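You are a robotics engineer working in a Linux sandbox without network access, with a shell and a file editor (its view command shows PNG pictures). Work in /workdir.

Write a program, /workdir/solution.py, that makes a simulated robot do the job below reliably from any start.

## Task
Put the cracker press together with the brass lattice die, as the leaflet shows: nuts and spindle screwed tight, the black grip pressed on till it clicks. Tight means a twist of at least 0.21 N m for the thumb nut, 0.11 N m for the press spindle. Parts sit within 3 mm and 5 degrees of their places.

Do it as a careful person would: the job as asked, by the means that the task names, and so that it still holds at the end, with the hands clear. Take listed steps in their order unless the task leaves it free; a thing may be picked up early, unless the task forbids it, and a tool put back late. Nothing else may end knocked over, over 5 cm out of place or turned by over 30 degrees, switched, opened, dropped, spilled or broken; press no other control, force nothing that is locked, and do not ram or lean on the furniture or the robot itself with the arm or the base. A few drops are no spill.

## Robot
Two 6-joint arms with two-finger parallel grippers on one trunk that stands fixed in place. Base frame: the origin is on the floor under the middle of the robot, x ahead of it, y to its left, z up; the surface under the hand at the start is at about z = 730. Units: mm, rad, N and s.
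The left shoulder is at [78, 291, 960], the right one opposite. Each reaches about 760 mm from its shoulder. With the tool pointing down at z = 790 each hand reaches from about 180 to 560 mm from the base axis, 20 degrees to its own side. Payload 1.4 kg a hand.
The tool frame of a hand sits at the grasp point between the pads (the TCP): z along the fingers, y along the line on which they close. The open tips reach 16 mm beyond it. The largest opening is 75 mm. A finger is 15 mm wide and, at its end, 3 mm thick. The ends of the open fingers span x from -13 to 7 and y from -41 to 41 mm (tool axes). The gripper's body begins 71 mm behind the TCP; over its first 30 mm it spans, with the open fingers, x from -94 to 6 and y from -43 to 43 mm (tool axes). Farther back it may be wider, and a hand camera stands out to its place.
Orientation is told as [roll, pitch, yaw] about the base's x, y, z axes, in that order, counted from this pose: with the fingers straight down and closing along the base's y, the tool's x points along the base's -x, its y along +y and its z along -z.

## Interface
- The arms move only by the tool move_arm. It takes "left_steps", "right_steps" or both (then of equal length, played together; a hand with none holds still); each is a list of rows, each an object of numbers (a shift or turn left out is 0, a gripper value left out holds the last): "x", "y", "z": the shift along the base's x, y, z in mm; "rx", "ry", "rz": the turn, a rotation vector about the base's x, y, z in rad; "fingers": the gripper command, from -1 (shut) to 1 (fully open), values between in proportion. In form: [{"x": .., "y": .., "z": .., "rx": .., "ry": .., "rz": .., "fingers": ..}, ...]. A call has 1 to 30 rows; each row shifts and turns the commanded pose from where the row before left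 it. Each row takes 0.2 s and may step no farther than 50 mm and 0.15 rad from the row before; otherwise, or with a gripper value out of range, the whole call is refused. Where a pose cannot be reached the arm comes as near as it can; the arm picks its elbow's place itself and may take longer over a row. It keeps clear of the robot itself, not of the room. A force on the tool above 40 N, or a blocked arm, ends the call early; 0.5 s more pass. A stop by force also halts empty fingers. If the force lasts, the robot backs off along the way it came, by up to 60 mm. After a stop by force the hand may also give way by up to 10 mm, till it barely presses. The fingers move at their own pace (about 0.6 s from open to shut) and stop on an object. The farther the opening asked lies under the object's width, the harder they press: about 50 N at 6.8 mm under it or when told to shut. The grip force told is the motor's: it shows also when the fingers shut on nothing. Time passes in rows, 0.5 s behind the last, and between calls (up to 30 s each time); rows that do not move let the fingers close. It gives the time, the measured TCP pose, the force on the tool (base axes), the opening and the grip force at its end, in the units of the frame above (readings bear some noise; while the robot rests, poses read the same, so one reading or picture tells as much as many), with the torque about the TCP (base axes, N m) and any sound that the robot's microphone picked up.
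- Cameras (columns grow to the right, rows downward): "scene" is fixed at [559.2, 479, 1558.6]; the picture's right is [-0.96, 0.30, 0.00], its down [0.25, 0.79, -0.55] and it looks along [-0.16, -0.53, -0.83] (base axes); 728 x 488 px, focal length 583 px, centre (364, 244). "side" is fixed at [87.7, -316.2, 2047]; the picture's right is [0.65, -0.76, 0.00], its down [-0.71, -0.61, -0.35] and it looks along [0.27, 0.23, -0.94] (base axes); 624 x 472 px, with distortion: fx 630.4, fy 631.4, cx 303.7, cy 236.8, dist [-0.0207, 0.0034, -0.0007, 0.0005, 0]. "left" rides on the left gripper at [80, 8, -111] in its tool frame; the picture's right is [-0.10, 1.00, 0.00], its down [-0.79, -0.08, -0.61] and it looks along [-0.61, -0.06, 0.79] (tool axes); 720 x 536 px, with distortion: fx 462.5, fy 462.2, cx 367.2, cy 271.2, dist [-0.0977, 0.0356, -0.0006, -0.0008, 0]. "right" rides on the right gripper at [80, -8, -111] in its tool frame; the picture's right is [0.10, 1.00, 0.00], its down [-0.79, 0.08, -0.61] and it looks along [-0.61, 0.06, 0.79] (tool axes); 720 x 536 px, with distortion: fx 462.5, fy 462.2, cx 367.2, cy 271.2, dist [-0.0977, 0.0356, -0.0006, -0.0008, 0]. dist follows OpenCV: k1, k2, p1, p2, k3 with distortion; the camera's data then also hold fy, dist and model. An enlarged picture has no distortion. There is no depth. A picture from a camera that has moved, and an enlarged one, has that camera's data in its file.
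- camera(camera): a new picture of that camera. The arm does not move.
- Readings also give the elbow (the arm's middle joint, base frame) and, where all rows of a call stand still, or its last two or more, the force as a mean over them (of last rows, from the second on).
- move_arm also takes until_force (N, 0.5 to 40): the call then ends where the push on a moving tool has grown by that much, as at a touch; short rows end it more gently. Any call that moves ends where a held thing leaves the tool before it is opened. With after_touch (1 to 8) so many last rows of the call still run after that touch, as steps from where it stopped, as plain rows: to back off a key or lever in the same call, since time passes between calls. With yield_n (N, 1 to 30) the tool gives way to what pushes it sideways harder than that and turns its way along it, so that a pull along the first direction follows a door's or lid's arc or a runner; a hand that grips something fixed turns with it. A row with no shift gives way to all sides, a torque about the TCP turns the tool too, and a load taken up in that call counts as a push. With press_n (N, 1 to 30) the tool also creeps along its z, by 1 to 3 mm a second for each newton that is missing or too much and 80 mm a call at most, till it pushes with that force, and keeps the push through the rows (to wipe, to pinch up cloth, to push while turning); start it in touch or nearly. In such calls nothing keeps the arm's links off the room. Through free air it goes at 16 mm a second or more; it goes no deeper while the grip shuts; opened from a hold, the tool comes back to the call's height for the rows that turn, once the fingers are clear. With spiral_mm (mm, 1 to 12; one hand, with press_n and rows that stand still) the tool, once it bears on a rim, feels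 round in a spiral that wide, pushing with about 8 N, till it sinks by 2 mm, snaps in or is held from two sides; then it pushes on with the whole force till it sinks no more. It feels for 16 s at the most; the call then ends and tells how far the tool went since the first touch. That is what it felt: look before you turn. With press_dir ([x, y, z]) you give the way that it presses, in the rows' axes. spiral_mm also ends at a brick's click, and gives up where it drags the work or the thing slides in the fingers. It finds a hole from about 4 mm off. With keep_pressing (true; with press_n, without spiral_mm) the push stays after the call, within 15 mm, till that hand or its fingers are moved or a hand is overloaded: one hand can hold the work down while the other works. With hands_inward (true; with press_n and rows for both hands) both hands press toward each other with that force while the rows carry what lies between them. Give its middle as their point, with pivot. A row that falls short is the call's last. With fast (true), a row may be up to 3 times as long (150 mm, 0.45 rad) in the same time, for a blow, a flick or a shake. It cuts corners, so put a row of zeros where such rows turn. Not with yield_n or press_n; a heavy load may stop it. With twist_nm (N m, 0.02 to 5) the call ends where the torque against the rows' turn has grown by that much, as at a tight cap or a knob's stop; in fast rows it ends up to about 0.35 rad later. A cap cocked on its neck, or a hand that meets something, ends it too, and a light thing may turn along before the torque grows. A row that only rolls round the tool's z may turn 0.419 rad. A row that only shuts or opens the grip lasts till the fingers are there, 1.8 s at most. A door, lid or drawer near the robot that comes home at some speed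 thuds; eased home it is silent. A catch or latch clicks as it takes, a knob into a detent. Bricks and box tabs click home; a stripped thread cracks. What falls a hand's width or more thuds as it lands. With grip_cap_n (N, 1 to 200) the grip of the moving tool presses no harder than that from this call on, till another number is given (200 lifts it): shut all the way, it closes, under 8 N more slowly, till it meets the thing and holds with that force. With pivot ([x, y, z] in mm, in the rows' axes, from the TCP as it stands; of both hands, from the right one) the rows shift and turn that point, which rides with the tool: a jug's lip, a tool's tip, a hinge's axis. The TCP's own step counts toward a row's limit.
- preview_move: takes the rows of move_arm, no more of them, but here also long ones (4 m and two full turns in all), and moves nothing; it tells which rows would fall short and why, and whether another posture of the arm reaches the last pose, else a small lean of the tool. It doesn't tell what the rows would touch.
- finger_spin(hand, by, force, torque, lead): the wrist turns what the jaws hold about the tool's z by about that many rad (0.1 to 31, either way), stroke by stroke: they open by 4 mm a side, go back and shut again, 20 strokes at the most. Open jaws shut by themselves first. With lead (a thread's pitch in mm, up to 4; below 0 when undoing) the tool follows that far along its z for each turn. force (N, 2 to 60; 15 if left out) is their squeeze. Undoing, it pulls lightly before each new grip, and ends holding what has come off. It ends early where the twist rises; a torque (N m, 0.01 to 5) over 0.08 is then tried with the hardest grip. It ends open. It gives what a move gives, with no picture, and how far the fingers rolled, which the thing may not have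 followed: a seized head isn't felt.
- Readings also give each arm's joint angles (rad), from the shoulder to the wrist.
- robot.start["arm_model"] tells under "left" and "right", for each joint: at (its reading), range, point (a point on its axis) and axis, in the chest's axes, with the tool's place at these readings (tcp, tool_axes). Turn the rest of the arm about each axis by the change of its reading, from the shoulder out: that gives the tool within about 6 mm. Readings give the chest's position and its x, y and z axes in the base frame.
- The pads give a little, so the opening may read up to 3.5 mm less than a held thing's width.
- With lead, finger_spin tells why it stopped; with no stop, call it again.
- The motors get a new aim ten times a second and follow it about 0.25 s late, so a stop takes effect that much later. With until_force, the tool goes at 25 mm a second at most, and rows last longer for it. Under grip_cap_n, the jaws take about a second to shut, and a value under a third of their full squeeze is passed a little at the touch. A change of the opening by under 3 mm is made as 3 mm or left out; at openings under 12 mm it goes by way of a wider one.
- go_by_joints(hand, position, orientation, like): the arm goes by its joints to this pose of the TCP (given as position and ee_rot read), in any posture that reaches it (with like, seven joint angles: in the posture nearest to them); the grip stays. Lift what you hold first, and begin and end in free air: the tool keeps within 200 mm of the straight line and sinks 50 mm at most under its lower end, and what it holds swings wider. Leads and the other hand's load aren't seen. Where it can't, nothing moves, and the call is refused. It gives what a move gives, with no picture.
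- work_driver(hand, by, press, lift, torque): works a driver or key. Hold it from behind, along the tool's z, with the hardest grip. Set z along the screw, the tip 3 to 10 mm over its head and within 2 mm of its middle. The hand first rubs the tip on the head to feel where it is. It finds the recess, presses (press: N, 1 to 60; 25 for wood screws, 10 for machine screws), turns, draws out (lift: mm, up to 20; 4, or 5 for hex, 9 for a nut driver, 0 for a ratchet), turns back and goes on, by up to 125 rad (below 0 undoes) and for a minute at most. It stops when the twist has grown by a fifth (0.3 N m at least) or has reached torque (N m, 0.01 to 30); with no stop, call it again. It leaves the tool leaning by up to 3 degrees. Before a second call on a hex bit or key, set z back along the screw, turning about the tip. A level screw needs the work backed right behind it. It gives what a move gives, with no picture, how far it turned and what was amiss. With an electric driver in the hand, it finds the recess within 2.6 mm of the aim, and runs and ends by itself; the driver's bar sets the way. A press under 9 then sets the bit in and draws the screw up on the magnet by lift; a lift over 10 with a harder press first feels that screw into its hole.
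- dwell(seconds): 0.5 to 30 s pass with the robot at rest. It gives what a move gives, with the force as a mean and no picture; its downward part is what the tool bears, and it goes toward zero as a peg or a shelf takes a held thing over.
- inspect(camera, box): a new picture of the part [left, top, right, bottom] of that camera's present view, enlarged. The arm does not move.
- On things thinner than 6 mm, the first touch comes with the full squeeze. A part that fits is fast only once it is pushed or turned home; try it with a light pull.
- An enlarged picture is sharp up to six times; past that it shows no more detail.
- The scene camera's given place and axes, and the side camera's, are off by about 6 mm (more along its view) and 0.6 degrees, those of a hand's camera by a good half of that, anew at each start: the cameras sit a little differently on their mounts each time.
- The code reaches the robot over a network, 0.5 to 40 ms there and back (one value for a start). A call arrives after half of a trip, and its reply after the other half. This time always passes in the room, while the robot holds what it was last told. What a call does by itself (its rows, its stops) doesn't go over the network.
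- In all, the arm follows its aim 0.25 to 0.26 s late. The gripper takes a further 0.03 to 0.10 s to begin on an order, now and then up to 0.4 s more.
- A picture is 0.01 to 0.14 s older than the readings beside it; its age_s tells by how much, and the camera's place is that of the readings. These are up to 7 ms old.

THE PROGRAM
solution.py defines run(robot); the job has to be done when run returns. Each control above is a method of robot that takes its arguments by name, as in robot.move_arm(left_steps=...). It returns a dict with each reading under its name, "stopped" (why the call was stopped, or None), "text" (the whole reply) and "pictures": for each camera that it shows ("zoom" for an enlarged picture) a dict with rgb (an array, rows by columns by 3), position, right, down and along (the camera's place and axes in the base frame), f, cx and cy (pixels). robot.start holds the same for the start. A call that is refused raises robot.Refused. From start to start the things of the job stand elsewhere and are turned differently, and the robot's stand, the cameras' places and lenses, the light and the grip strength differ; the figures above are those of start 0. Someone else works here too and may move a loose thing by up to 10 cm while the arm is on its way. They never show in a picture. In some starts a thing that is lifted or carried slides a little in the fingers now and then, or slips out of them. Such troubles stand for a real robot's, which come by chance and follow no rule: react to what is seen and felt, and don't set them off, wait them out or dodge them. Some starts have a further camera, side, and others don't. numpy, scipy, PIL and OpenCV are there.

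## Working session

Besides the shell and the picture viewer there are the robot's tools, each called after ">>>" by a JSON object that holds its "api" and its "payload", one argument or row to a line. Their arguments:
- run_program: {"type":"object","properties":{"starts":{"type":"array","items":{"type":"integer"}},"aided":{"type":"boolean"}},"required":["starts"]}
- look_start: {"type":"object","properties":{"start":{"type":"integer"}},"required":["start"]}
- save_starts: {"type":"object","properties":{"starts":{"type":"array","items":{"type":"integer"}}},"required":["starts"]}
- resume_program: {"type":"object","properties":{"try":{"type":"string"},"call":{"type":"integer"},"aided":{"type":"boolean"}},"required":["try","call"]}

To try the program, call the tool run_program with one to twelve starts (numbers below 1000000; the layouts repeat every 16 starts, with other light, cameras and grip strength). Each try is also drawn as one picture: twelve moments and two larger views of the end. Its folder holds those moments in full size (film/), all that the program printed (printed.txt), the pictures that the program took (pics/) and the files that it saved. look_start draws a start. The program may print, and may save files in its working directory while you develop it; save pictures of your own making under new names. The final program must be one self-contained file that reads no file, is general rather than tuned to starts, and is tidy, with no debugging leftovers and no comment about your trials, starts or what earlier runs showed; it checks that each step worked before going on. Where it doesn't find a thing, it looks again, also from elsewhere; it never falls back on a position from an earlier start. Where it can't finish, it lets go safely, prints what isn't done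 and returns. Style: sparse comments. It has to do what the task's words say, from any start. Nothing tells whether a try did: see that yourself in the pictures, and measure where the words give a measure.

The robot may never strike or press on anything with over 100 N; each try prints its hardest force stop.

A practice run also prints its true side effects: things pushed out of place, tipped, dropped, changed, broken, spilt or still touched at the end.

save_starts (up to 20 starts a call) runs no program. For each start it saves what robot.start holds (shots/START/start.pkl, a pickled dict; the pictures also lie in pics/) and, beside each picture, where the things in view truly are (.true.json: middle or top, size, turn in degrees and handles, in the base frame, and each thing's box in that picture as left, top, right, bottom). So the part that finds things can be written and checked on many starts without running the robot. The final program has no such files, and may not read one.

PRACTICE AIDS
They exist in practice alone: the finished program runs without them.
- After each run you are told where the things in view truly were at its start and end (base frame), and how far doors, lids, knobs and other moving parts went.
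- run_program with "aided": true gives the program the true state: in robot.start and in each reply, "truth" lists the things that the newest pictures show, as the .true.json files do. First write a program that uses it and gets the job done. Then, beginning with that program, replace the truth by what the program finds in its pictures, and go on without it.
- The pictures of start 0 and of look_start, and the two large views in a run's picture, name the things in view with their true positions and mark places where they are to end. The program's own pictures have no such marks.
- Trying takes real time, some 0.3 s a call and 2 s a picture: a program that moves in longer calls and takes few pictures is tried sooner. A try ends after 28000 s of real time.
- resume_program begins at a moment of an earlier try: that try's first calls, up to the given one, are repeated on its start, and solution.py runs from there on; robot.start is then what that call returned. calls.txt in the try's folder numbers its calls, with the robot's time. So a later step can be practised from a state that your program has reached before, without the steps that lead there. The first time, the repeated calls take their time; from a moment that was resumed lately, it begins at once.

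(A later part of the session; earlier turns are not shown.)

```bash
cd /workdir; cat > tmp/tl.sh <<'E'
sed -n "/===== $2 /,/===== $3 /p" runs/$1/log.txt | grep -v -E "STOP.*torque|CHECK|LAG|gauge|calibrate" | sed -E 's/\.0\b//g; s/, 0\)/)/g; s/ +/ /g; s/stroke //' | cut -c1-130
E
bash tmp/tl.sh 039_start39 12 16 | head -48; echo; bash tmp/tl.sh 039_start34 12 14 | head -30
```

```text
===== 12 tighten a thumb nut
sweep left 2.1 72
 1.35 False 28.8 28.8 49.9 0.09 [ 1.59 -0.11 1.17] [(938, 121), (939, -136)]
 1.35 False 28.8 28.8 50.7 0.01 [1.06 0.54 0.21] [(938, 43), (939, -136)]
 1.35 False 28.8 28.8 50.4 0.04 [ 1.53 -0.46 2.51] [(938, -36), (939, -136)]
OFF 0 [ 1.23 -1.85 7.51 -0.93 -0.51 0.13] [ 3.33 -1.35 -2.74 0.24 0.69 -0.36] [ 0. -0.02 0. 0.02 0.01 0.03] [0.82 0.97 0.85 0.75 2
TROUBLE the hand is pushed off the thumb nut 597 1037.9
sweep left 2.1 72
 0.61 True 28.2 28.2 51.4 -0.07 [ 0.41 1.33 -2.88] [(938, -72), (939, -136)]
 1 False 28.2 27.8 50.3 0.06 [ 1.78 1.33 -2.53] 
 1.35 False 28.8 27.8 50.7 0.19 [ 0.55 1.98 -1.67] [(937, 170), (939, -136)]
 0.81 True 28.2 28.2 50.9 0.15 [ 1.75 1.14 -3.05] [(937, 133), (939, -135)]
 1 False 28.2 28.5 50.8 0.1 [ 2.51 0.47 -1.95] 
 0.92 True 28.2 28.8 50.9 0.12 [ 2.74 1.19 -0.69] [(937, 100, 1), (939, -134)]
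 1 False 27.8 28.8 51.3 1.54 [10.41 17.58 -4.95] 
OFF 1 [ 6.86 9.81 -2.81 0.09 -0.5 1.85] [ 6.22 7.87 -4.1 0.14 -0.31 1.89] [-0. -0. 0. -0. -0. -0.] [ 0.59 0.53 1.83 -0.42 1.73 0.0
TROUBLE the hand is pushed off the thumb nut 661 1166.3
stand 0.41 [603.86 142.59 742. ]
stand 0.46 [502.39 -41.58 742. ]
stand 0.68 [524.34 -48.97 742. ]
sweep left 2.1 72
 0.15 True 28.5 27.8 50.7 -0.08 [-0.53 1.7 -1.02] [(937, 62, 1), (939, -163)]
 1 False 28.5 28.2 50.2 0.51 [ 3.82 0.79 -4.07] 
 0.14 True 28.5 27.8 46.3 0.15 [ 1.42 3.18 -0.33] [(937, 62, 1), (939, -163)]
 1 False 28.5 28.5 50.5 0.61 [ 1.62 1.77 -3.21] 
 0.16 True 28.5 27.8 51.2 -0.11 [ 0.09 2.17 -2.38] [(937, 61, 1), (939, -163)]
tightened thumb nut 2.3 3 0 []
===== 13 tighten a thumb nut
sweep right 2.1 72
 0.19 True 28.5 27.5 50.7 0.09 [0.79 3.18 3.54] [(937, 61, 1), (939, -164)]
 1 False 28.8 27.8 51 0.44 [ 2.55 2.44 -1.65] 
 0.34 True 28.8 27.5 50.8 0.02 [ 2.55 5.61 -0.82] [(937, 61, 1), (939, 151)]
 1 False 29.1 28.5 51 0.44 [-1.22 -2.42 2.07] 
 0.14 True 28.2 27.2 51.3 0.02 [-3.64 2.14 2.39] [(937, 50, 1), (939, 124)]
tightened thumb nut 2.5 3 0.25 []
===== 14 tighten a thumb nut
sweep left 2.1 72
TROUBLE the stand is not where it was 795 1392.6
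stand 0.39 [ 698.24 -209.8 742. ]
stand 0.47 [505.59 -58.86 742. ]
stand 0.76 [527.97 -60.84 742. ]
sweep left 1.9600000000000002 72
 0.13 True 28.2 27.8 50.9 -0.06 [ 0.96 1.84 -0.58] [(937, 51, 1), (939, 124)]
 1 False 28.2 28.5 51.3 0.26 [ 2.21 0.54 -3.93] 
 0.18 True 28.5 27.8 51.5 -0.05 [ 1.19 1.88 -1.41] [(937, 48, 1), (939, 125)]
 1 False 28.5 28.2 50.7 0.59 [ 4.3 -0.54 -3.64] 
 0.19 True 28.5 27.8 50.4 0.14 [ 1.79 2.15 -0.07] [(937, 48, 1), (939, 125)]
tightened thumb nut 2.3 3 0 []

===== 12 tighten a thumb nut
sweep left 2.1 72
 1.35 False 28.6 28.6 50.9 0.09 [-0.33 1.97 -0.74] [(939, -122), (939, 104)]
 1.35 False 28.9 28.9 50.9 0.03 [-1.41 2.17 -2.91] [(938, 162), (939, 104)]
 1.35 False 28.9 28.9 51 -0.08 [-0.42 1.67 -1.8 ] [(938, 85), (939, 104)]
 0.55 True 28.6 28.1 51.1 0.08 [ 0.3 2.1 -3.76] [(938, 48), (939, 104)]
 1 False 28.6 28.4 50.9 0.1 [ 0.9 1.97 -2.91] 
 1.35 False 28.6 28.1 51.2 0.02 [ 0.39 0.89 -2.08] [(938, -81), (939, 104)]
 1.35 False 28.6 27.8 51.3 0.22 [ 1.77 -0.32 -3.7 ] [(937, -144), (939, 104)]
 0.51 True 27.8 28.9 51 -0.07 [ 0.49 1.42 -2.17] [(937, -158), (939, 104)]
 1 False 28.9 28.1 51.2 0.18 [ 2.16 0.98 -3.78] 
 1.2 True 28.9 28.9 50.7 0.12 [ 1.31 0.7 -1.3 ] [(937, 163, 1), (939, 107)]
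 1 False 28.9 27.8 50.7 0.34 [-0.8 2.45 -1.61] 
 0.67 True 28.9 28.6 50.9 -0.19 [ 2.07 0.89 -1.64] [(937, 161, 1), (939, 108)]
 1 False 28.9 27.8 51.1 0.04 [-2.44 2.77 -0.78] 
 0.65 True 28.9 28.6 51.2 0.16 [ 0.51 0.63 -3.3 ] [(937, 156, 1), (939, 107)]
tightened thumb nut 13.7 3 0 []
===== 13 tighten a thumb nut
sweep right 2.1 72
 0.3 True 28.4 28.4 51.1 0.11 [-4.84 0.6 3.8 ] [(937, 156, 1), (939, 90)]
 1 False 28.4 27.8 50.7 0.33 [-2.18 2.47 0.55] 
 0.31 True 27.8 28.1 51 0.01 [-4.94 -2.79 -2.74] [(937, 157, 1), (939, 45)]
 1 False 28.9 28.6 50.8 0.26 [-2.31 1.81 0.06] 
 1.35 False 28.4 28.4 50.6 0.11 [-1.16 0.98 0.97] [(937, 157, 1), (939, -26)]
 1.35 False 28.9 28.4 51.3 0.36 [-7.04 -1.66 0.39] [(937, 157, 1), (939, -41)]
 0.01 True 28.1 28.1 50.5 0.25 [-4.61 0.84 1.49] [(937, 157, 1), (939, -42)]
 1 False 28.1 27.5 48.6 0.02 [0.53 2.67 0.29] 
 0.5 True 28.6 27.8 46.3 0.06 [-5.58 -2.47 1.37] [(937, 157, 1), (939, -72)]
 1 False 28.6 28.6 51 0.13 [-0.69 1.71 0.35] 
 0.07 True 27.8 27.8 51.3 0.17 [-4.71 0.7 0.5 ] [(937, 157, 1), (939, -84)]
```

```bash
cd /workdir; ls; wc -l src/*.py; cat src/g_job.py
```

```text
build.py
dev
pics
runs
shots
solution.py
src
src_bak1
src_bak2
src_bak3
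src_bak4
start0
tmp
  429 src/a_geo.py
  109 src/b_parts.py
  318 src/c_arm.py
  235 src/d_cell.py
  351 src/e_find.py
  250 src/f_hand.py
  294 src/g_job.py
 1986 total
# ---------------------------------------------------------------- the job


class Wrench:
    """One hand turning a screw on the stand, stroke by stroke."""

    def __init__(self, job, kind, y):
        self.job, self.kind, self.seat, self.thing = job, kind, job.seat(kind, y), job.mounted(kind, y)
        self.arm, self.start, self.span = self.sweep()
        P("sweep", self.arm.side, self.span, np.degrees(acos(-self.start[2, 2])))  # DEV
        job.expect_stand(self.arm)
        job.approach(self.arm, self.at(0, 25), kind.width + 14)
        self.gauge()

    @property
    def height(self):
        return self.thing.T[2, 3] - self.seat[2, 3]

    def sink(self, by):
        self.thing.T = shift(z=max(self.height - by, 0)) @ self.seat

    def at(self, angle, lift=0.0):
        return self.seat @ shift(z=self.height + lift) @ spin(-angle) @ inv(self.seat) @ self.start

    def sweep(self):
        """The longest clear stroke about the axis: the arm, its first tool pose and the angle."""
        def clear(arm, tool, skip):
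            return self.job.room(arm, tool, self.kind.width + 14, skip=[self.thing, *skip], enough=10, alone=True) >= 10

        kind, best, step = self.kind, (0, None), 0.07
        for arm, tilt in itertools.product(self.job.arms, kind.turn_tilts):
            run = []
            for heading in np.arange(2.2, -2.2, -step):
                tool = pose(aim(heading, tilt), apply(self.seat, kind.turn_at * UP)) @ shift(z=-kind.turn_depth)
                qs = [arm.joints_for(shift(z=z) @ tool) for z in (0, 10, 35)]
                fine = (min(map(slack, qs)) > 0.06 and qs[1][2] > 0.65
                        and clear(arm, tool, [self.job.mounted(YOKE)]) and clear(arm, shift(z=7) @ tool, []))
                run = run + [tool] if fine else []
                merit = min(len(run) - 4, 27) - 20 * abs(tilt - kind.turn_tilts[0])
                if merit > best[0]:
                    best = merit, (arm, run[0], step * (len(run) - 1))
        if best[1] is None:
            raise NoWay(f"no room to turn the {self.kind.name}")
        return best[1]

    def gauge(self):
        """See how far the screw stands above its seat."""
        view = self.arm.look()
        s = self.job.anchor(self.arm, view)
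        doubt = spread(0.5, 0.5, 1.5, 0.003, 0.003, 0.003)
        T, score, _ = locate(view, self.kind.shape, self.thing.T, doubt, [(YOKED, self.job.stand)])
        self.job.snap("gauge", view, [(YOKED, self.job.stand), (self.kind.shape, T)])  # DEV
        P("  gauge", self.kind.name, round(s, 2), round(score, 2), dd(T, self.seat)[:3], "count", round(self.height, 2), self.job.robot.screws(0))  # DEV
        if score > 0.3:
            self.sink(0.5 * (self.thing.T - T)[2, 3])

    def check(self, angle, within):
        if norm(diff(self.arm.tool, self.at(angle))[:3]) > within:
            P("OFF", angle, dd(self.arm.tool, self.at(angle)), dd(self.arm.read, self.arm.cmd), self.arm.trim, self.arm.q, self.arm.reading("wrist_force"))  # DEV
            raise Trouble(f"the hand is pushed off the {self.kind.name}")

    def stroke(self, angle, squeeze, pace=0.14, **options):
        """Grip, turn and come back open. Gives the angle turned, and whether a rising twist ended it."""
        arm, angle, held = self.arm, min(angle, self.span), False
        arm.reach(self.at(0), pace=6, rows=3)
        arm.settle(self.at(0), 1.5, tries=3)
        self.check(0, 6)
        arm.fingers(0, grip_cap_n=squeeze)
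        gap = arm.gap  # DEV
        try:
            if abs(arm.gap + 1 - self.kind.width) > 5:
                raise Trouble(f"the fingers missed the {self.kind.name}")
            arm.trace([self.at(t * angle) for t in eased(angle / pace)], **options)
        except Stopped as stop:
            angle, held = max(diff(self.at(0), arm.tool)[5], 0), "torque" in str(stop)
        finally:
            P("    stroke", round(angle, 2), held, gap, arm.gap, arm.reading("gripper_force"), arm.reading("torque")[2], dd(arm.tool, self.at(angle))[:3], self.job.robot.screws(0)[1:] if options else "")  # DEV
            arm.fingers(self.kind.width + 14)
        self.check(angle, 12)
        way = [self.at(angle, 3), self.at(angle, 6)] + [self.at((1 - t) * angle, 6) for t in eased(angle / 0.14)]
        arm.trace(way)
        self.sink(angle / (2 * pi) * self.kind.pitch)
        return angle, held

    def leave(self):
        self.arm.reach(self.at(0, 28))

    def run_down(self):
        """Turn lightly until the screw is seen close above its seat."""
        turns = 2 + 1.5 * self.height / self.kind.pitch
        for i in range(1, int(2 * pi * turns / self.span) + 2):
            left = 2 * pi * (self.height - 0.6) / self.kind.pitch
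            if left < 0.3:
                return self.leave()
            self.stroke(left, 14)
            if i % 3 == 0:
                self.gauge()
        raise Trouble(f"the {self.kind.name} does not run down")

    def tighten(self):
        """Turn until the screw holds against the twist, also after two strokes on which the hard grip slips."""
        kind, turned, stalls = self.kind, 0, 0
        while turned < 30:
            angle, held = self.stroke(1.35, kind.wrench, 0.07, twist_nm=kind.twist)
            stalls = stalls + 1 if held and (angle < 0.7 or not stalls) else int(held)
            if stalls == 3:
                break
            turned += angle + (self.stroke(1.0, kind.wrench, 0.1)[0] if held else 0)
            self.gauge()
        self.gauge()
        self.leave()
        self.arm.resync()
        P("tightened", kind.name, round(turned, 1), stalls, round(self.height, 2), self.job.heard)  # DEV
        if self.height > 2 or any("crack" in sound for sound in self.job.heard):
            raise Trouble(f"the {kind.name} does not get tight")


class Job(Handler):
    """Builds the press step by step."""

    def seat(self, kind, y=0.0):
        return self.stand @ shift(0, y, kind.seat) @ spin(pi / 2 * (kind is YOKE))

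    def prepare(self):
        self.stand = self.find_stand()
        self.centre = self.stand[:3, 3].copy()
        self.fixed = [Thing(FRAME, self.stand), Thing(LEAFLET, shift(*self.centre))]
        for arm in self.arms:
            score = arm.find_fingers(self.robot.start["pictures"][arm.side])
            P("fingers", round(score, 2))  # DEV
        self.survey([view for arm in self.arms for view in self.calibrate(arm)])

    def fetch(self, kind, seat):
        """Pick a part up so that it can go on its seat: the arm, and its tool pose there."""
        for _ in range(4):
            thing, (cost, arm, first, last) = min(((t, self.plan(t, seat)) for t in self.find(kind)), key=lambda p: p[1][0])
            if not thing.examined:
                self.examine(arm or self.nearest(thing), thing)
                cost, arm, first, last = self.plan(thing, seat)
            P("plan", kind.name, arm and arm.side, round(cost, 1), arm and np.degrees([acos(-first[2, 2]), acos(-last[2, 2])]))  # DEV
            if arm:
                self.take(arm, thing, first)
                return arm, last
            if not self.shunt(thing, seat):
                break
        raise Trouble(f"no way to bring the {kind.name} to the stand")

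    def nearest(self, thing):
        return min(self.arms, key=lambda arm: norm(thing.middle - arm.chain.base))

    def make_way(self):
        """Lay the spindle anew if it would be hard to take once the yoke is on."""
        coming = [Thing(YOKE, self.seat(YOKE))] + [Thing(NUT, self.seat(NUT, y)) for y in (ROD, -ROD)]
        thing, = self.find(SPINDLE)
        if self.foresee(thing, self.seat(SPINDLE), coming) > 12:
            self.examine(self.nearest(thing), thing)
            self.shunt(thing, self.seat(SPINDLE), coming)

    def place(self, kind, y=0.0):
        seat = self.seat(kind, y)
        if kind in self.missing and self.seated(kind, seat):
            return
        arm, last = self.fetch(kind, seat)
        self.insert(arm, seat, last)
        self.release(arm)
        if not self.seated(kind, seat, arm):
            raise Trouble(f"the {kind.name} does not sit right")

    # ------------------------------------------------------------ screwing

    def mounted(self, kind, y=0.0):
        return min((t for t in self.fixed if t.kind is kind), key=lambda t: norm(t.T[:3, 3] - self.seat(kind, y)[:3, 3]))

    def run_down(self, kind, y=0.0):
        Wrench(self, kind, y).run_down()

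    def tighten(self, kind, y=0.0):
        Wrench(self, kind, y).tighten()

    def pressing_pose(self, thing):
        """The arm and the tool pose that bear on a part's top with the least give."""
        ways = []
        for arm, tilt in itertools.product(self.arms, rad(np.arange(15, 66, 5))):
            for tool in spun(thing.kind, thing.T, shift(z=thing.kind.height) @ pose(aim(0, tilt)) @ shift(-5, 0, -16)):
                q = arm.joints_for(tool)
                give = arm.chain.jacobian(q)[2] * -38 / STIFFNESS
                if min(slack(q), slack(q + give), slack(arm.joints_for(shift(z=30) @ tool))) > 0.03:
                    ways.append((abs(give).max(), arm, tool))
        for _, arm, tool in sorted(ways, key=lambda w: w[0]):
            if self.room(arm, tool, 0, skip=[thing], alone=True) > 10:
                return arm, tool
        raise NoWay(f"no room to press the {thing.kind.name}")

    def click(self):
        """Press on the grip with shut fingers, harder and harder, until it is heard to snap home."""
        arm, tool = self.pressing_pose(self.mounted(GRIP))
        self.expect_stand(arm)
        self.approach(arm, shift(z=20) @ tool, 0)
        self.anchor(arm, arm.look())
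        arm.reach(shift(z=4) @ tool)
        arm.settle(shift(z=4) @ tool, 1.0, tries=3)
        arm.reach(tool, -3 * UP, rows=3)
        self.heard = [sound for sound in self.heard if "snap" in sound]
        try:
            for force in (8, 13, 18, 22, 26, 30, 30):
                arm.reach(tool, -1.2 * force * UP, rows=6, press_n=force, press_dir=[0, 0, -1])
                P("  press", force, arm.reading("wrist_force"), dd(arm.tool, tool), self.heard)  # DEV
                if self.heard or norm(diff(arm.tool, tool)[:2]) > 12:
                    break
            arm.reach(tool, rows=6)
        except Trouble:
            if not self.heard:
                raise
        finally:
            arm.reach(shift(z=30) @ tool, pace=8)
            arm.resync()
        if not self.heard:
            raise Trouble("the grip did not click")

    # ------------------------------------------------------------ the whole

    def free_hands(self):
        for arm in self.arms:
            if not self.holds(arm):
                arm.load = None
                if arm.reading("gripper_force") > 2:
                    arm.fingers(arm.gap + 12)
            arm.withdraw()
        for arm in self.arms:
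            if arm.load:
                self.park(self.other(arm))
                self.put_back(arm)
        for arm in self.arms:
            self.park(arm)

    def recover(self):
        self.stale = True
        self.free_hands()
        if self.stand is not None:
            self.check_stand()

    def steps(self):
        yield "find the parts", self.prepare
        for kind in (DIE, RING, BARREL, PISTON, COLLAR):
            yield f"set in the {kind.name}", partial(self.place, kind)
        yield "lay the spindle ready", self.make_way
        yield "put the yoke on", partial(self.place, YOKE)
        for y in (ROD, -ROD):
            yield "start a thumb nut", partial(self.place, NUT, y)
            yield "run a thumb nut down", partial(self.run_down, NUT, y)
        for y in (ROD, -ROD, ROD, -ROD):
            yield "tighten a thumb nut", partial(self.tighten, NUT, y)
        yield "start the spindle", partial(self.place, SPINDLE)
        yield "run the spindle down", partial(self.run_down, SPINDLE)
        yield "tighten the spindle", partial(self.tighten, SPINDLE)
        yield "put the grip on", partial(self.place, GRIP)
        yield "press the grip home", self.click

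    def attempt(self, step):
        for tries in range(6):
            try:
                if tries:
                    self.recover()
                return step()
            except (Trouble, ValueError, LookupError, ArithmeticError, cv2.error) as trouble:
                P(__import__("traceback").format_exc()) if not isinstance(trouble, Trouble) else 0  # DEV
                P("TROUBLE", trouble, self.robot.n, self.now["time_s"])  # DEV
                last = trouble
        raise Trouble(last)

    def work(self, skip=0):
        steps = list(self.steps())
        for i, (name, step) in enumerate(steps):
            if i < skip:  # DEV
                continue  # DEV
            self.mark(i, name)  # DEV
            try:
                self.attempt(step)
            except Trouble as trouble:
                print(f"Stopped, as {trouble}. Not done:", "; ".join(dict.fromkeys(name for name, _ in steps[i:])))
                break
        for _ in range(3):
            with suppress(Trouble):
                return self.free_hands()

    def mark(self, i, name):  # DEV
        import dbg  # DEV
        P("=====", i, name)  # DEV
        dbg.checkpoint(self, f"{i:02d}")  # DEV


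def run(robot):
    cv2.setNumThreads(1)
    Job(robot).work()
```

```bash
cd /workdir; cat src/b_parts.py src/c_arm.py
```

```text
# ---------------------------------------------------------------- the press

PAD = np.array([0.0, 0.0, 13.0])
ROD, ROD_TOP = 60.0, 209.5

STAND = [blank(slab(55, 85, 0, 14)), slab(37.9, 77.8, 60.5, 72, [(0, 0, 20.2)]),
         *[disc(12.5, 13, 62, y=y) for y in (ROD, -ROD)], *[disc(3.7, 72, 208.4, y=y) for y in (ROD, -ROD)]]
YOKED = STAND + [slab(15, 76, 177, 189, [(0, ROD, 4.75), (0, -ROD, 4.75), (0, 0, 6.8)])]


class Kind:
    """A part: its shape (upright, foot at z = 0), its looks, how it is gripped and where it belongs on the stand."""

    width = pad = seat = entry = weight = drop = sides = lies = pitch = play = 0
    squeeze, depth, tilt, marks, ends, least = 200, PAD[2], rad(25), [], [], 0.52

    def __init__(self, name, shape, **facts):
        self.name, self.shape, self.plain = name, shape, self
        self.__dict__.update(facts)
        self.cloud = np.vstack([s.skin(5) for s in shape if s.opaque])
        self.low, self.high = self.cloud.min(0), self.cloud.max(0)
        self.height, self.middle = self.high[2], (self.low + self.high) / 2
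        self.size = max(self.high - self.low)
        self.hover = min(self.height - self.pad, 20) + 25

    def held_at(self, pad, width):
        """The same part, gripped elsewhere."""
        other = object.__new__(Kind)
        vars(other).update(vars(self), pad=pad, width=width)
        return other

    def distance(self, P):
        return np.min([s.distance(P) for s in self.shape if s.opaque], axis=0)

    @cached_property
    def core(self):
        P = np.mgrid[tuple(slice(a + 1.5, b, 2.5) for a, b in zip(self.low, self.high))].reshape(3, -1).T
        P = P[self.distance(P) < -1.2]
        return P[::len(P) // 150 + 1]

    def __reduce__(self):  # DEV
        return next(k for k, v in globals().items() if v is self.plain)  # DEV


def die_shape():
    return [disc(19.5, 0, 8), disc(29, 8, 16), disc(22.4, 16, 32), disc(21.3, 32, 34.2)]


def lobes(r, z):
    points = ring_points(r, z, 36)
    points[:, :2] *= 1 + 0.04 * np.cos(np.arange(36) * pi / 3)[:, None]
    return wire([*points, points[0]])


def streaks(r, z0, z1, n):
    return [wire(ends) for ends in zip(ring_points(r, z0, n), ring_points(r, z1, n))]


def ridges(r, levels):
    return [wire([*ring_points(r, z, 8), (r, 0, z)]) for z in levels]


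# Tints: logarithms of brightness, red over green and green over blue, against the board's.
BRASS, STEEL, BLACK = (-0.45, 0.12, 0.62), (-0.15, -0.13, -0.26), (-0.92, -0.15, -0.3)

DIE = Kind("lattice die", die_shape(), tint=BRASS, width=44.6, pad=24, seat=64, entry=8, weight=3.3)
STAR = Kind("star die", die_shape(), tint=STEEL)
RING = Kind("sealing ring", [disc(29, 0, 8, 23.2)], tint=(-0.45, 0.55, 0.3), width=58, pad=6.2, seat=80, entry=18, squeeze=4)
BARREL = Kind("barrel", [disc(27, 0, 80, 23)], tint=(-0.45, 0.02, 0.0), width=54, pad=60, seat=88, entry=10, weight=3.0)
PISTON = Kind("piston", [disc(22, 0, 26), disc(9, 26, 50)], tint=(0.05, -0.14, -0.25),
              width=18, pad=44, seat=98, entry=70, weight=0.7, drop=21)
COLLAR = Kind("collar", [disc(22.3, 0, 6, 12), disc(29, 6, 15, 12)], tint=BLACK, width=58, pad=11.5, seat=162, entry=6, weight=0.8)
YOKE = Kind("yoke", [slab(76, 15, 0, 12, [(ROD, 0, 4.75), (-ROD, 0, 4.75), (0, 0, 6.8)])], tint=(-0.9, 0.8, -0.24),
            width=30, pad=6.5, seat=177, entry=32.5, weight=4.0, sides=2, play=0.13)
NUT = Kind("thumb nut", [disc(9, 0, 3, 4.2), disc(14.8, 3, 14, 4.2)], tint=BRASS, least=0.34,
           width=29.4, pad=8.5, seat=189, entry=20.5, weight=0.7, drop=7.3, pitch=1.25,
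           turn_at=13.5, turn_depth=2, turn_tilts=rad([72, 80, 65]), wrench=200, twist=0.35)
SPINDLE = Kind("spindle", [disc(5.9, 0, 21), disc(14, 21, 42), disc(6, 42, 58)], tint=STEEL, lies=pi / 2, least=0.3,
               marks=streaks(14, 22, 41, 14) + streaks(6, 44, 57, 7) + ridges(6.4, range(2, 19, 3)),
               width=28, pad=31.5, seat=168, entry=21, weight=1.2, depth=8, tilt=rad(65), drop=9.3, pitch=1.75,
               turn_at=38, turn_depth=6, turn_tilts=rad([57, 50, 65, 42]), wrench=30, twist=0.17, ends=[(9, 12), (51, 12)])
GRIP = Kind("grip", [disc(12.7, 0, 16), blank(prism(ring_points(26.5, 0, 12), 16.7, 26.4)),
                     blank(prism(ring_points(23, 0, 12), 26, 29.4)), lobes(27.2, 16.7), lobes(27.2, 26.4), lobes(24.3, 29.5)],
            tint=BLACK, least=0.5, width=54, pad=21.5, seat=212, entry=14, weight=0.5)
SOCKET = Kind("socket", [disc(14.2, 0, 22, 6.6)], tint=(-0.4, 0.08, 0.1))
FRAME = Kind("press stand", STAND)
LEAFLET = Kind("leaflet", [Solid([(x, y, z) for x, z in ((148, 0), (330, 270), (360, 270), (360, 0)) for y in (-218, 218)])])
PARTS = [BARREL, RING, PISTON, COLLAR, DIE, STAR, GRIP, YOKE, SOCKET, NUT, NUT, SPINDLE]


class Thing:
    def __init__(self, kind, T, merit=1.0):
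        self.kind, self.T, self.merit, self.examined = kind, T, merit, False

    @property
    def middle(self):
        return apply(self.T, self.kind.middle)

    def clearance(self, P, enough):
        """The least distance to the points, which are given as rows x, y, z."""
        reach = abs(self.T[:3, :3]) @ (self.kind.high - self.kind.middle) + enough
        for i, mid in zip((2, 1, 0), self.middle[::-1]):
            P = P[:, abs(P[i] - mid) < reach[i]]
            if not P.size:
                return enough
        return self.kind.distance((P.T - self.T[:3, 3]) @ self.T[:3, :3]).min()

    def overlaps(self, other):
        return other.clearance(apply(self.T, self.kind.cloud).T, 0) < -3.5
# ---------------------------------------------------------------- arms

LIMITS = np.array([[-2.5, 2.5], [-1.45, 1.98], [0.48, 2.95], [-1.48, 1.48], [0.2, 2.94], [-1.98, 1.98]])
UPPER, FORE, BEND, WRIST, TOOL = 264.0, hypot(60, 245), atan2(60, 245), 74.0, np.array([44.0, 0.0, 166.3])

# What the readings miss: joint offsets, joint play, sag per mm of lever, base shift, camera mount.
OFFSET, PLAY, SAG, BASE, MOUNT = slice(0, 6), slice(6, 12), slice(12, 18), slice(18, 21), slice(21, 27)
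SAG_MEAN = rad([0, 0.0007, 0.001, 0.006, 0.003, 0])
PLAY_SIZE = rad([0.14, 0.1, 0.1, 0.2, 0.22, 0.2])
STIFFNESS = 1000 * np.array([80.0, 80, 80, 10, 10, 10])
STICK = 0.004
ERROR_SIZE = np.r_[rad([1.5, 1.2, 1.2, 2, 2, 2]), PLAY_SIZE, 0.7 * SAG_MEAN + 1e-7, 11, 11, 3, [0.5] * 3, [0.008] * 3]
FLOOR = spread(0.1, 0.1, 0.1, 0.001, 0.001, 0.001)


class Trouble(Exception):
    """A step did not work."""


class NoWay(Trouble):
    """A move was given up for want of room."""


class Stopped(Trouble):
    """The robot ended a move early."""


class Chain:
    """Closed-form kinematics: a yaw joint, three pitch joints and a two-joint wrist."""

    def __init__(self, side, chest):
        self.s = s = -1 if side == "left" else 1
        self.base = np.array(chest) + (60, -300 * s, 0)
        self.rest = np.array([[1.0, 0, 0], [0, 0, s], [0, -s, 0]])

    def fk(self, q):
        a, b, c = q[1], q[1] + q[2] - BEND, q[1] + q[2] + q[3]
        yaw = turn([0, 0, self.s * q[0]])
        wrist = [20 + UPPER * sin(a) + FORE * sin(b) + WRIST * sin(c), 0, UPPER * cos(a) + FORE * cos(b) + WRIST * cos(c)]
        R = yaw @ turn([0, c, 0]) @ turn([self.s * q[4], 0, 0]) @ turn([0, q[5], 0]) @ self.rest
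        return pose(R, self.base + yaw @ wrist + R @ TOOL)

    def ik(self, T):
        x, y, z = T[:3, 3] - T[:3, :3] @ TOOL - self.base
        yaw = atan2(y, x)
        M = turn([0, 0, -yaw]) @ T[:3, :3] @ self.rest.T
        c = atan2(self.s * M[0, 1], self.s * M[2, 1])
        r, z = hypot(x, y) - 20 - WRIST * sin(c), z - WRIST * cos(c)
        elbow = acos(np.clip((r * r + z * z - UPPER ** 2 - FORE ** 2) / (2 * UPPER * FORE), -1, 1))
        a = atan2(r, z) - atan2(FORE * sin(elbow), UPPER + FORE * cos(elbow))
        return np.array([self.s * yaw, a, elbow + BEND, wrap(c - a - elbow - BEND), acos(np.clip(M[1, 1], -1, 1)),
                         atan2(self.s * M[1, 0], -self.s * M[1, 2])])

    def jacobian(self, q):
        """For the point between the pads."""
        T = self.fk(q)
        out = np.zeros((6, 6))
        for i, d in enumerate(1e-5 * np.eye(6)):
            step = (self.fk(q + d) - T) / 1e-5
            W = step[:3, :3] @ T[:3, :3].T
            out[:, i] = *apply(step, PAD), W[2, 1], W[0, 2], W[1, 0]
        return out

    def links(self, q):
        """Points along the forearm and wrist."""
        a, b, c = q[1], q[1] + q[2] - BEND, q[1] + q[2] + q[3]
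        elbow, fore, wrist = (n * np.array([sin(t), 0, cos(t)]) for n, t in ((UPPER, a), (FORE, b), (WRIST, c)))
        points = [elbow + t * fore for t in np.linspace(0, 1, 9)] + [elbow + fore + t * wrist for t in (0.5, 1)]
        return self.base + (np.array(points) + (20, 0, 0)) @ turn([0, 0, self.s * q[0]]).T

    def levers(self, q):
        """How far the hand's weight hangs out from each joint."""
        a, b, c = q[1], q[1] + q[2] - BEND, q[1] + q[2] + q[3]
        hand = (WRIST + 36 * sin(q[4])) * sin(c)
        return np.array([0, UPPER * sin(a) + FORE * sin(b) + hand, FORE * sin(b) + hand, hand, -36 * cos(q[4]) * cos(c), 0])


def slack(q):
    return min((q - LIMITS[:, 0]).min(), (LIMITS[:, 1] - q).min())


def eased(length):
    n = max(1, int(np.ceil(1.5 * length)))
    t = np.arange(1, n + 1) / n
    return t * t * (3 - 2 * t)


class Arm:
    """Moves and sees in the true frame of the stand, learning what its readings miss."""

    load, free_level = None, 0.0

    def __init__(self, cell, side):
        self.cell, self.side = cell, side
        self.chain = Chain(side, cell.now["chest position"])
        self.forget()
        self.mount, self.cmd = np.eye(4), self.read
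        self.goal, self.trim, self.push = self.q, np.zeros(6), np.zeros(6)

    def forget(self):
        self.x, self.P = np.zeros(len(ERROR_SIZE)), spread(*ERROR_SIZE)
        self.x[SAG] = SAG_MEAN

    def reading(self, name):
        return np.array(self.cell.now[f"{self.side}_{name}"])

    @property
    def read(self):
        return pose(Rotation.from_euler("xyz", self.reading("ee_rot")).as_matrix() @ DOWN, self.reading("position"))

    @property
    def q(self):
        return self.chain.ik(self.read)

    @property
    def gap(self):
        return float(self.reading("finger_gap"))

    @property
    def tool(self):
        return self.tool_at(self.q)

    def tool_at(self, q, x=None):
        x = self.x if x is None else x
        return shift(*x[BASE]) @ self.chain.fk(q + x[OFFSET] + x[PLAY] + x[SAG] * self.chain.levers(q))

    def joints_for(self, T):
        q = self.chain.ik(shift(*-self.x[BASE]) @ T) - self.x[OFFSET] - self.x[PLAY]
        return q - self.x[SAG] * self.chain.levers(q)

    def joints_near(self, T):
        """Joint angles within their range: where a pose is out of reach, the pads keep their place and the tool leans."""
        q, weight = self.joints_for(T), np.array([1, 1, 1, 50, 50, 50])
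        if slack(q) < 0:
            for _ in range(8):
                q = np.clip(q, *LIMITS.T)
                free = (q > LIMITS[:, 0]) & (q < LIMITS[:, 1])
                miss = weight * diff(T @ shift(*PAD), self.tool_at(q) @ shift(*PAD))
                step = np.linalg.lstsq(weight[:, None] * self.chain.jacobian(q)[:, free], miss, rcond=None)[0]
                q[free] += step * min(1, 0.2 / (norm(step) + 1e-9))
        return np.clip(q, *LIMITS.T)

    def relaxed(self, T, most):
        """The tool pose, with its closing line tipped by up to most where the arm falls short of it."""
        axis = np.cross(T[:3, 1], UP)
        axis *= np.sign(T[:3, 1] @ (T[:3, 3] - self.chain.base))
        for angle in np.arange(0, most + 0.005, 0.01):
            tipped = nudge(T @ shift(*PAD), np.r_[0, 0, 0, angle * axis]) @ shift(*-PAD)
            if slack(self.joints_for(tipped)) > 0.04:
                break
        return tipped

    # ------------------------------------------------------------ seeing

    def find_fingers(self, picture):
        """Learn how the camera sits on the hand from where the fingers show."""
        view = View(picture)
        view.T = inv(self.read) @ view.T
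        dark = view.showing(cv2.GaussianBlur(view.rgb.max(2), (0, 0), 1.5) < 75)
        shape, cov, found = finger_edges(self.gap), spread(8, 8, 8, 0.006, 0.006, 0.006), []
        for depth in (-8, 0, 8):
            T = fit([dark], shape, shift(*depth * view.T[:3, 2]), cov, (20, 14, 10, 6, 4), mean=np.eye(4))[0]
            found.append(fit([view], shape, T, cov, mean=np.eye(4)))
        T, score, _ = max(found, key=lambda f: f[1])
        self.mount = inv(T)
        return score

    def eye_at(self, view, x):
        return self.tool_at(view.q, x) @ nudge(np.eye(4), x[MOUNT]) @ self.mount @ view.on_hand

    def refresh(self, view):
        view.T, view.tool = self.eye_at(view, self.x), self.tool_at(view.q)
        other = self.cell.other(self)
        view.covers = [(hand_shape(view.gap), view.tool), (hand_shape(round(other.gap)), other.tool)]
        return view

    def view_of(self, picture):
        view = View(picture)
        view.q, view.on_hand, view.gap = self.q, inv(self.read) @ view.T, round(self.gap)
        return self.refresh(view)

    def look(self, box=None):
        if box is None:
            return self.view_of(self.cell.call("camera", camera=self.side)["pictures"][self.side])
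        return self.view_of(self.cell.call("inspect", camera=self.side, box=box)["pictures"]["zoom"])

    def slope(self, model, x):
        """A pose that depends on the errors x, and its derivative."""
        here = model(x)
        return here, np.array([diff(model(x + d), here) for d in 0.01 * np.diag(ERROR_SIZE)]).T / (0.01 * ERROR_SIZE)

    def doubt(self, model, P=None):
        J = self.slope(model, self.x)[1]
        return J @ (self.P if P is None else P) @ J.T + FLOOR

    def seeming(self, view, T):
        return lambda x: view.T @ inv(self.eye_at(view, x)) @ T

    def carrying(self, x):
        return self.tool_at(self.q, x) @ self.load.T

    def learn(self, model, view, shape, others=(), least=0.5):
        """Correct the errors by where the view shows a shape whose pose there is model(errors)."""
        T = model(self.x)
        seen, score, left = locate(view, shape, T, self.doubt(model), others)
        if 0 < score < 0.65:
            loose = self.P.copy()
            loose[PLAY, PLAY] += spread(*3 * PLAY_SIZE)
            again = locate(view, shape, T, self.doubt(model, loose), others)
            if again[1] > max(least, score + 0.08):
                (seen, score, left), self.P = again, loose
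        if score > least:
            x = self.x
            for _ in range(2):
                expected, J = self.slope(model, x)
                gain = self.P @ J.T @ inv(J @ self.P @ J.T + FLOOR)
                x = self.x + gain @ (diff(seen, expected) + J @ (x - self.x))
            self.x, self.P = x, self.P - gain @ J @ self.P + gain @ left @ gain.T
        return score

    def anchor(self, view, shape, T, others=(), least=0.5):
        score = self.learn(self.seeming(view, T), view, shape, others, least)
        self.refresh(view)
        return score

    def age(self, moved):
        """Play is taken up anew as the joints move or their load changes."""
        keep = np.ones(len(self.x))
        keep[PLAY] = 0.9 * np.exp(-abs(moved) / 0.1)
        self.x = self.x * keep
        self.P = self.P * np.outer(keep, keep) + np.diag((1 - keep ** 2) * ERROR_SIZE ** 2)

    # ------------------------------------------------------------ moving

    def run(self, rows, **options):
        before = self.q
        for i in range(0, len(rows), 30):
            reply = self.cell.call("move_arm", **{f"{self.side}_steps": rows[i:i + 30]}, **options)
            short = any("out of reach" in key for key in reply) or self.reading("joint angles")[3] < BEND
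            if reply["stopped"] or short:
                self.cmd, self.goal, self.trim, self.push = self.read, self.q, np.zeros(6), np.zeros(6)
                break
        self.age(self.q - before)
        if norm(diff(self.read, self.cmd)[:3]) > 9 and "press_n" not in options:  # DEV
            P("      LAG", self.cell.robot.n, dd(self.read, self.cmd)[:3], self.reading("wrist_force"), self.q)  # DEV
        if reply["stopped"]:
            raise Stopped(reply["stopped"])
        if short:
            P("SHORT", [v for k, v in reply.items() if "out of reach" in k])  # DEV
            self.resync()
            raise NoWay(f"the {self.side} arm fell short")

    def resync(self):
        """Command the pose that is read, when the robot has shifted the commanded one by itself."""
        self.cmd, self.goal, self.trim, self.push = self.read, self.q, np.zeros(6), np.zeros(6)
        self.cell.call("go_by_joints", hand=self.side, position=self.reading("position").tolist(),
                       orientation=self.reading("ee_rot").tolist(), like=np.insert(self.q, 2, 0).tolist())

    def follow(self, qs, push=None, **options):
        """Run through joint angles while the wrench that the hand exerts (N, N mm) goes over to push."""
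        push = self.push if push is None else np.r_[push, np.zeros(6 - len(push))]
        weight = np.r_[self.load.kind.weight * UP if self.load else np.zeros(3), 0, 0, 0]
        rows = []
        for i, q in enumerate(qs):
            self.trim = np.clip(self.trim + q - self.goal, np.minimum(self.trim, -STICK), np.maximum(self.trim, STICK))
            wrench = weight + push + (self.push - push) * (1 - (i + 1) / len(qs))
            lead = self.trim + self.chain.jacobian(q).T @ wrench / STIFFNESS
            T = self.chain.fk(np.clip(q + lead, *(LIMITS + (-0.05, 0.05)).T))
            d = diff(T, self.cmd)
            n = int(max(norm(d[:3]) / 49, norm(d[3:]) / 0.148)) + 1
            rows += [dict(zip(("x", "y", "z", "rx", "ry", "rz"), map(float, d / n)))] * n
            self.cmd, self.goal = T, q
        self.age(self.chain.jacobian(q).T @ (push - self.push) / 5000)
        self.push = push
        return self.run(rows, **options)

    def trace(self, poses, push=None, **options):
        return self.follow([self.joints_near(T) for T in poses], push, **options)

    def glide(self, legs):
        qs, a = [], self.goal
        for b, pace in legs:
            path = [self.chain.fk(a + t * (b - a)) for t in np.linspace(0, 1, 5)]
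            d = np.array([diff(v, u) for u, v in zip(path, path[1:])])
            length = max(norm(d[:, :3], axis=1).sum(), 320 * norm(d[:, 3:], axis=1).sum()) / pace
            qs += [a + t * (b - a) for t in eased(length)] + [b]
            a = b
        return self.follow(qs, ())

    def reach(self, T, push=(), pace=12.0, rows=1, **options):
        """Go straight to a pose."""
        start = self.tool_at(self.goal)
        d = diff(T, start)
        steps = eased(max(norm(d[:3]) / pace, 300 * norm(d[3:]) / pace, rows / 1.5))
        return self.trace([nudge(start, t * d) for t in steps], push, **options)

    def withdraw(self):
        """Rise to the level from which the hand last went down."""
        rise = self.free_level - self.tool[2, 3]
        if rise > 3:
            self.reach(shift(z=rise) @ self.tool, pace=8)

    def fingers(self, gap, **options):
        return self.run([{"fingers": float(np.clip(gap / 37.5 - 1, -1, 1))}], **options)

    def settle(self, goal, within=0.5, point=PAD, tries=6):
        """Creep up on a pose against the joints' friction."""
        for _ in range(tries):
            error = diff(goal @ shift(*point), self.tool @ shift(*point))
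            if norm(error[:3]) < within and norm(error[3:]) < within / 60:
                return True
            q = self.joints_near(goal)
            miss, lead = q - self.q, self.goal + self.trim - self.q
            way = np.sign(miss) * (abs(miss) > within / np.array([700, 700, 500, 330, 250, 120]))
            aim_at = self.goal + self.trim + 0.8 * miss * abs(way) + way * np.clip(0.002 - way * lead, 0, 0.006)
            self.goal, self.trim = q, np.clip(aim_at - q, -0.03, 0.03)
            self.follow([q])
        return False
```

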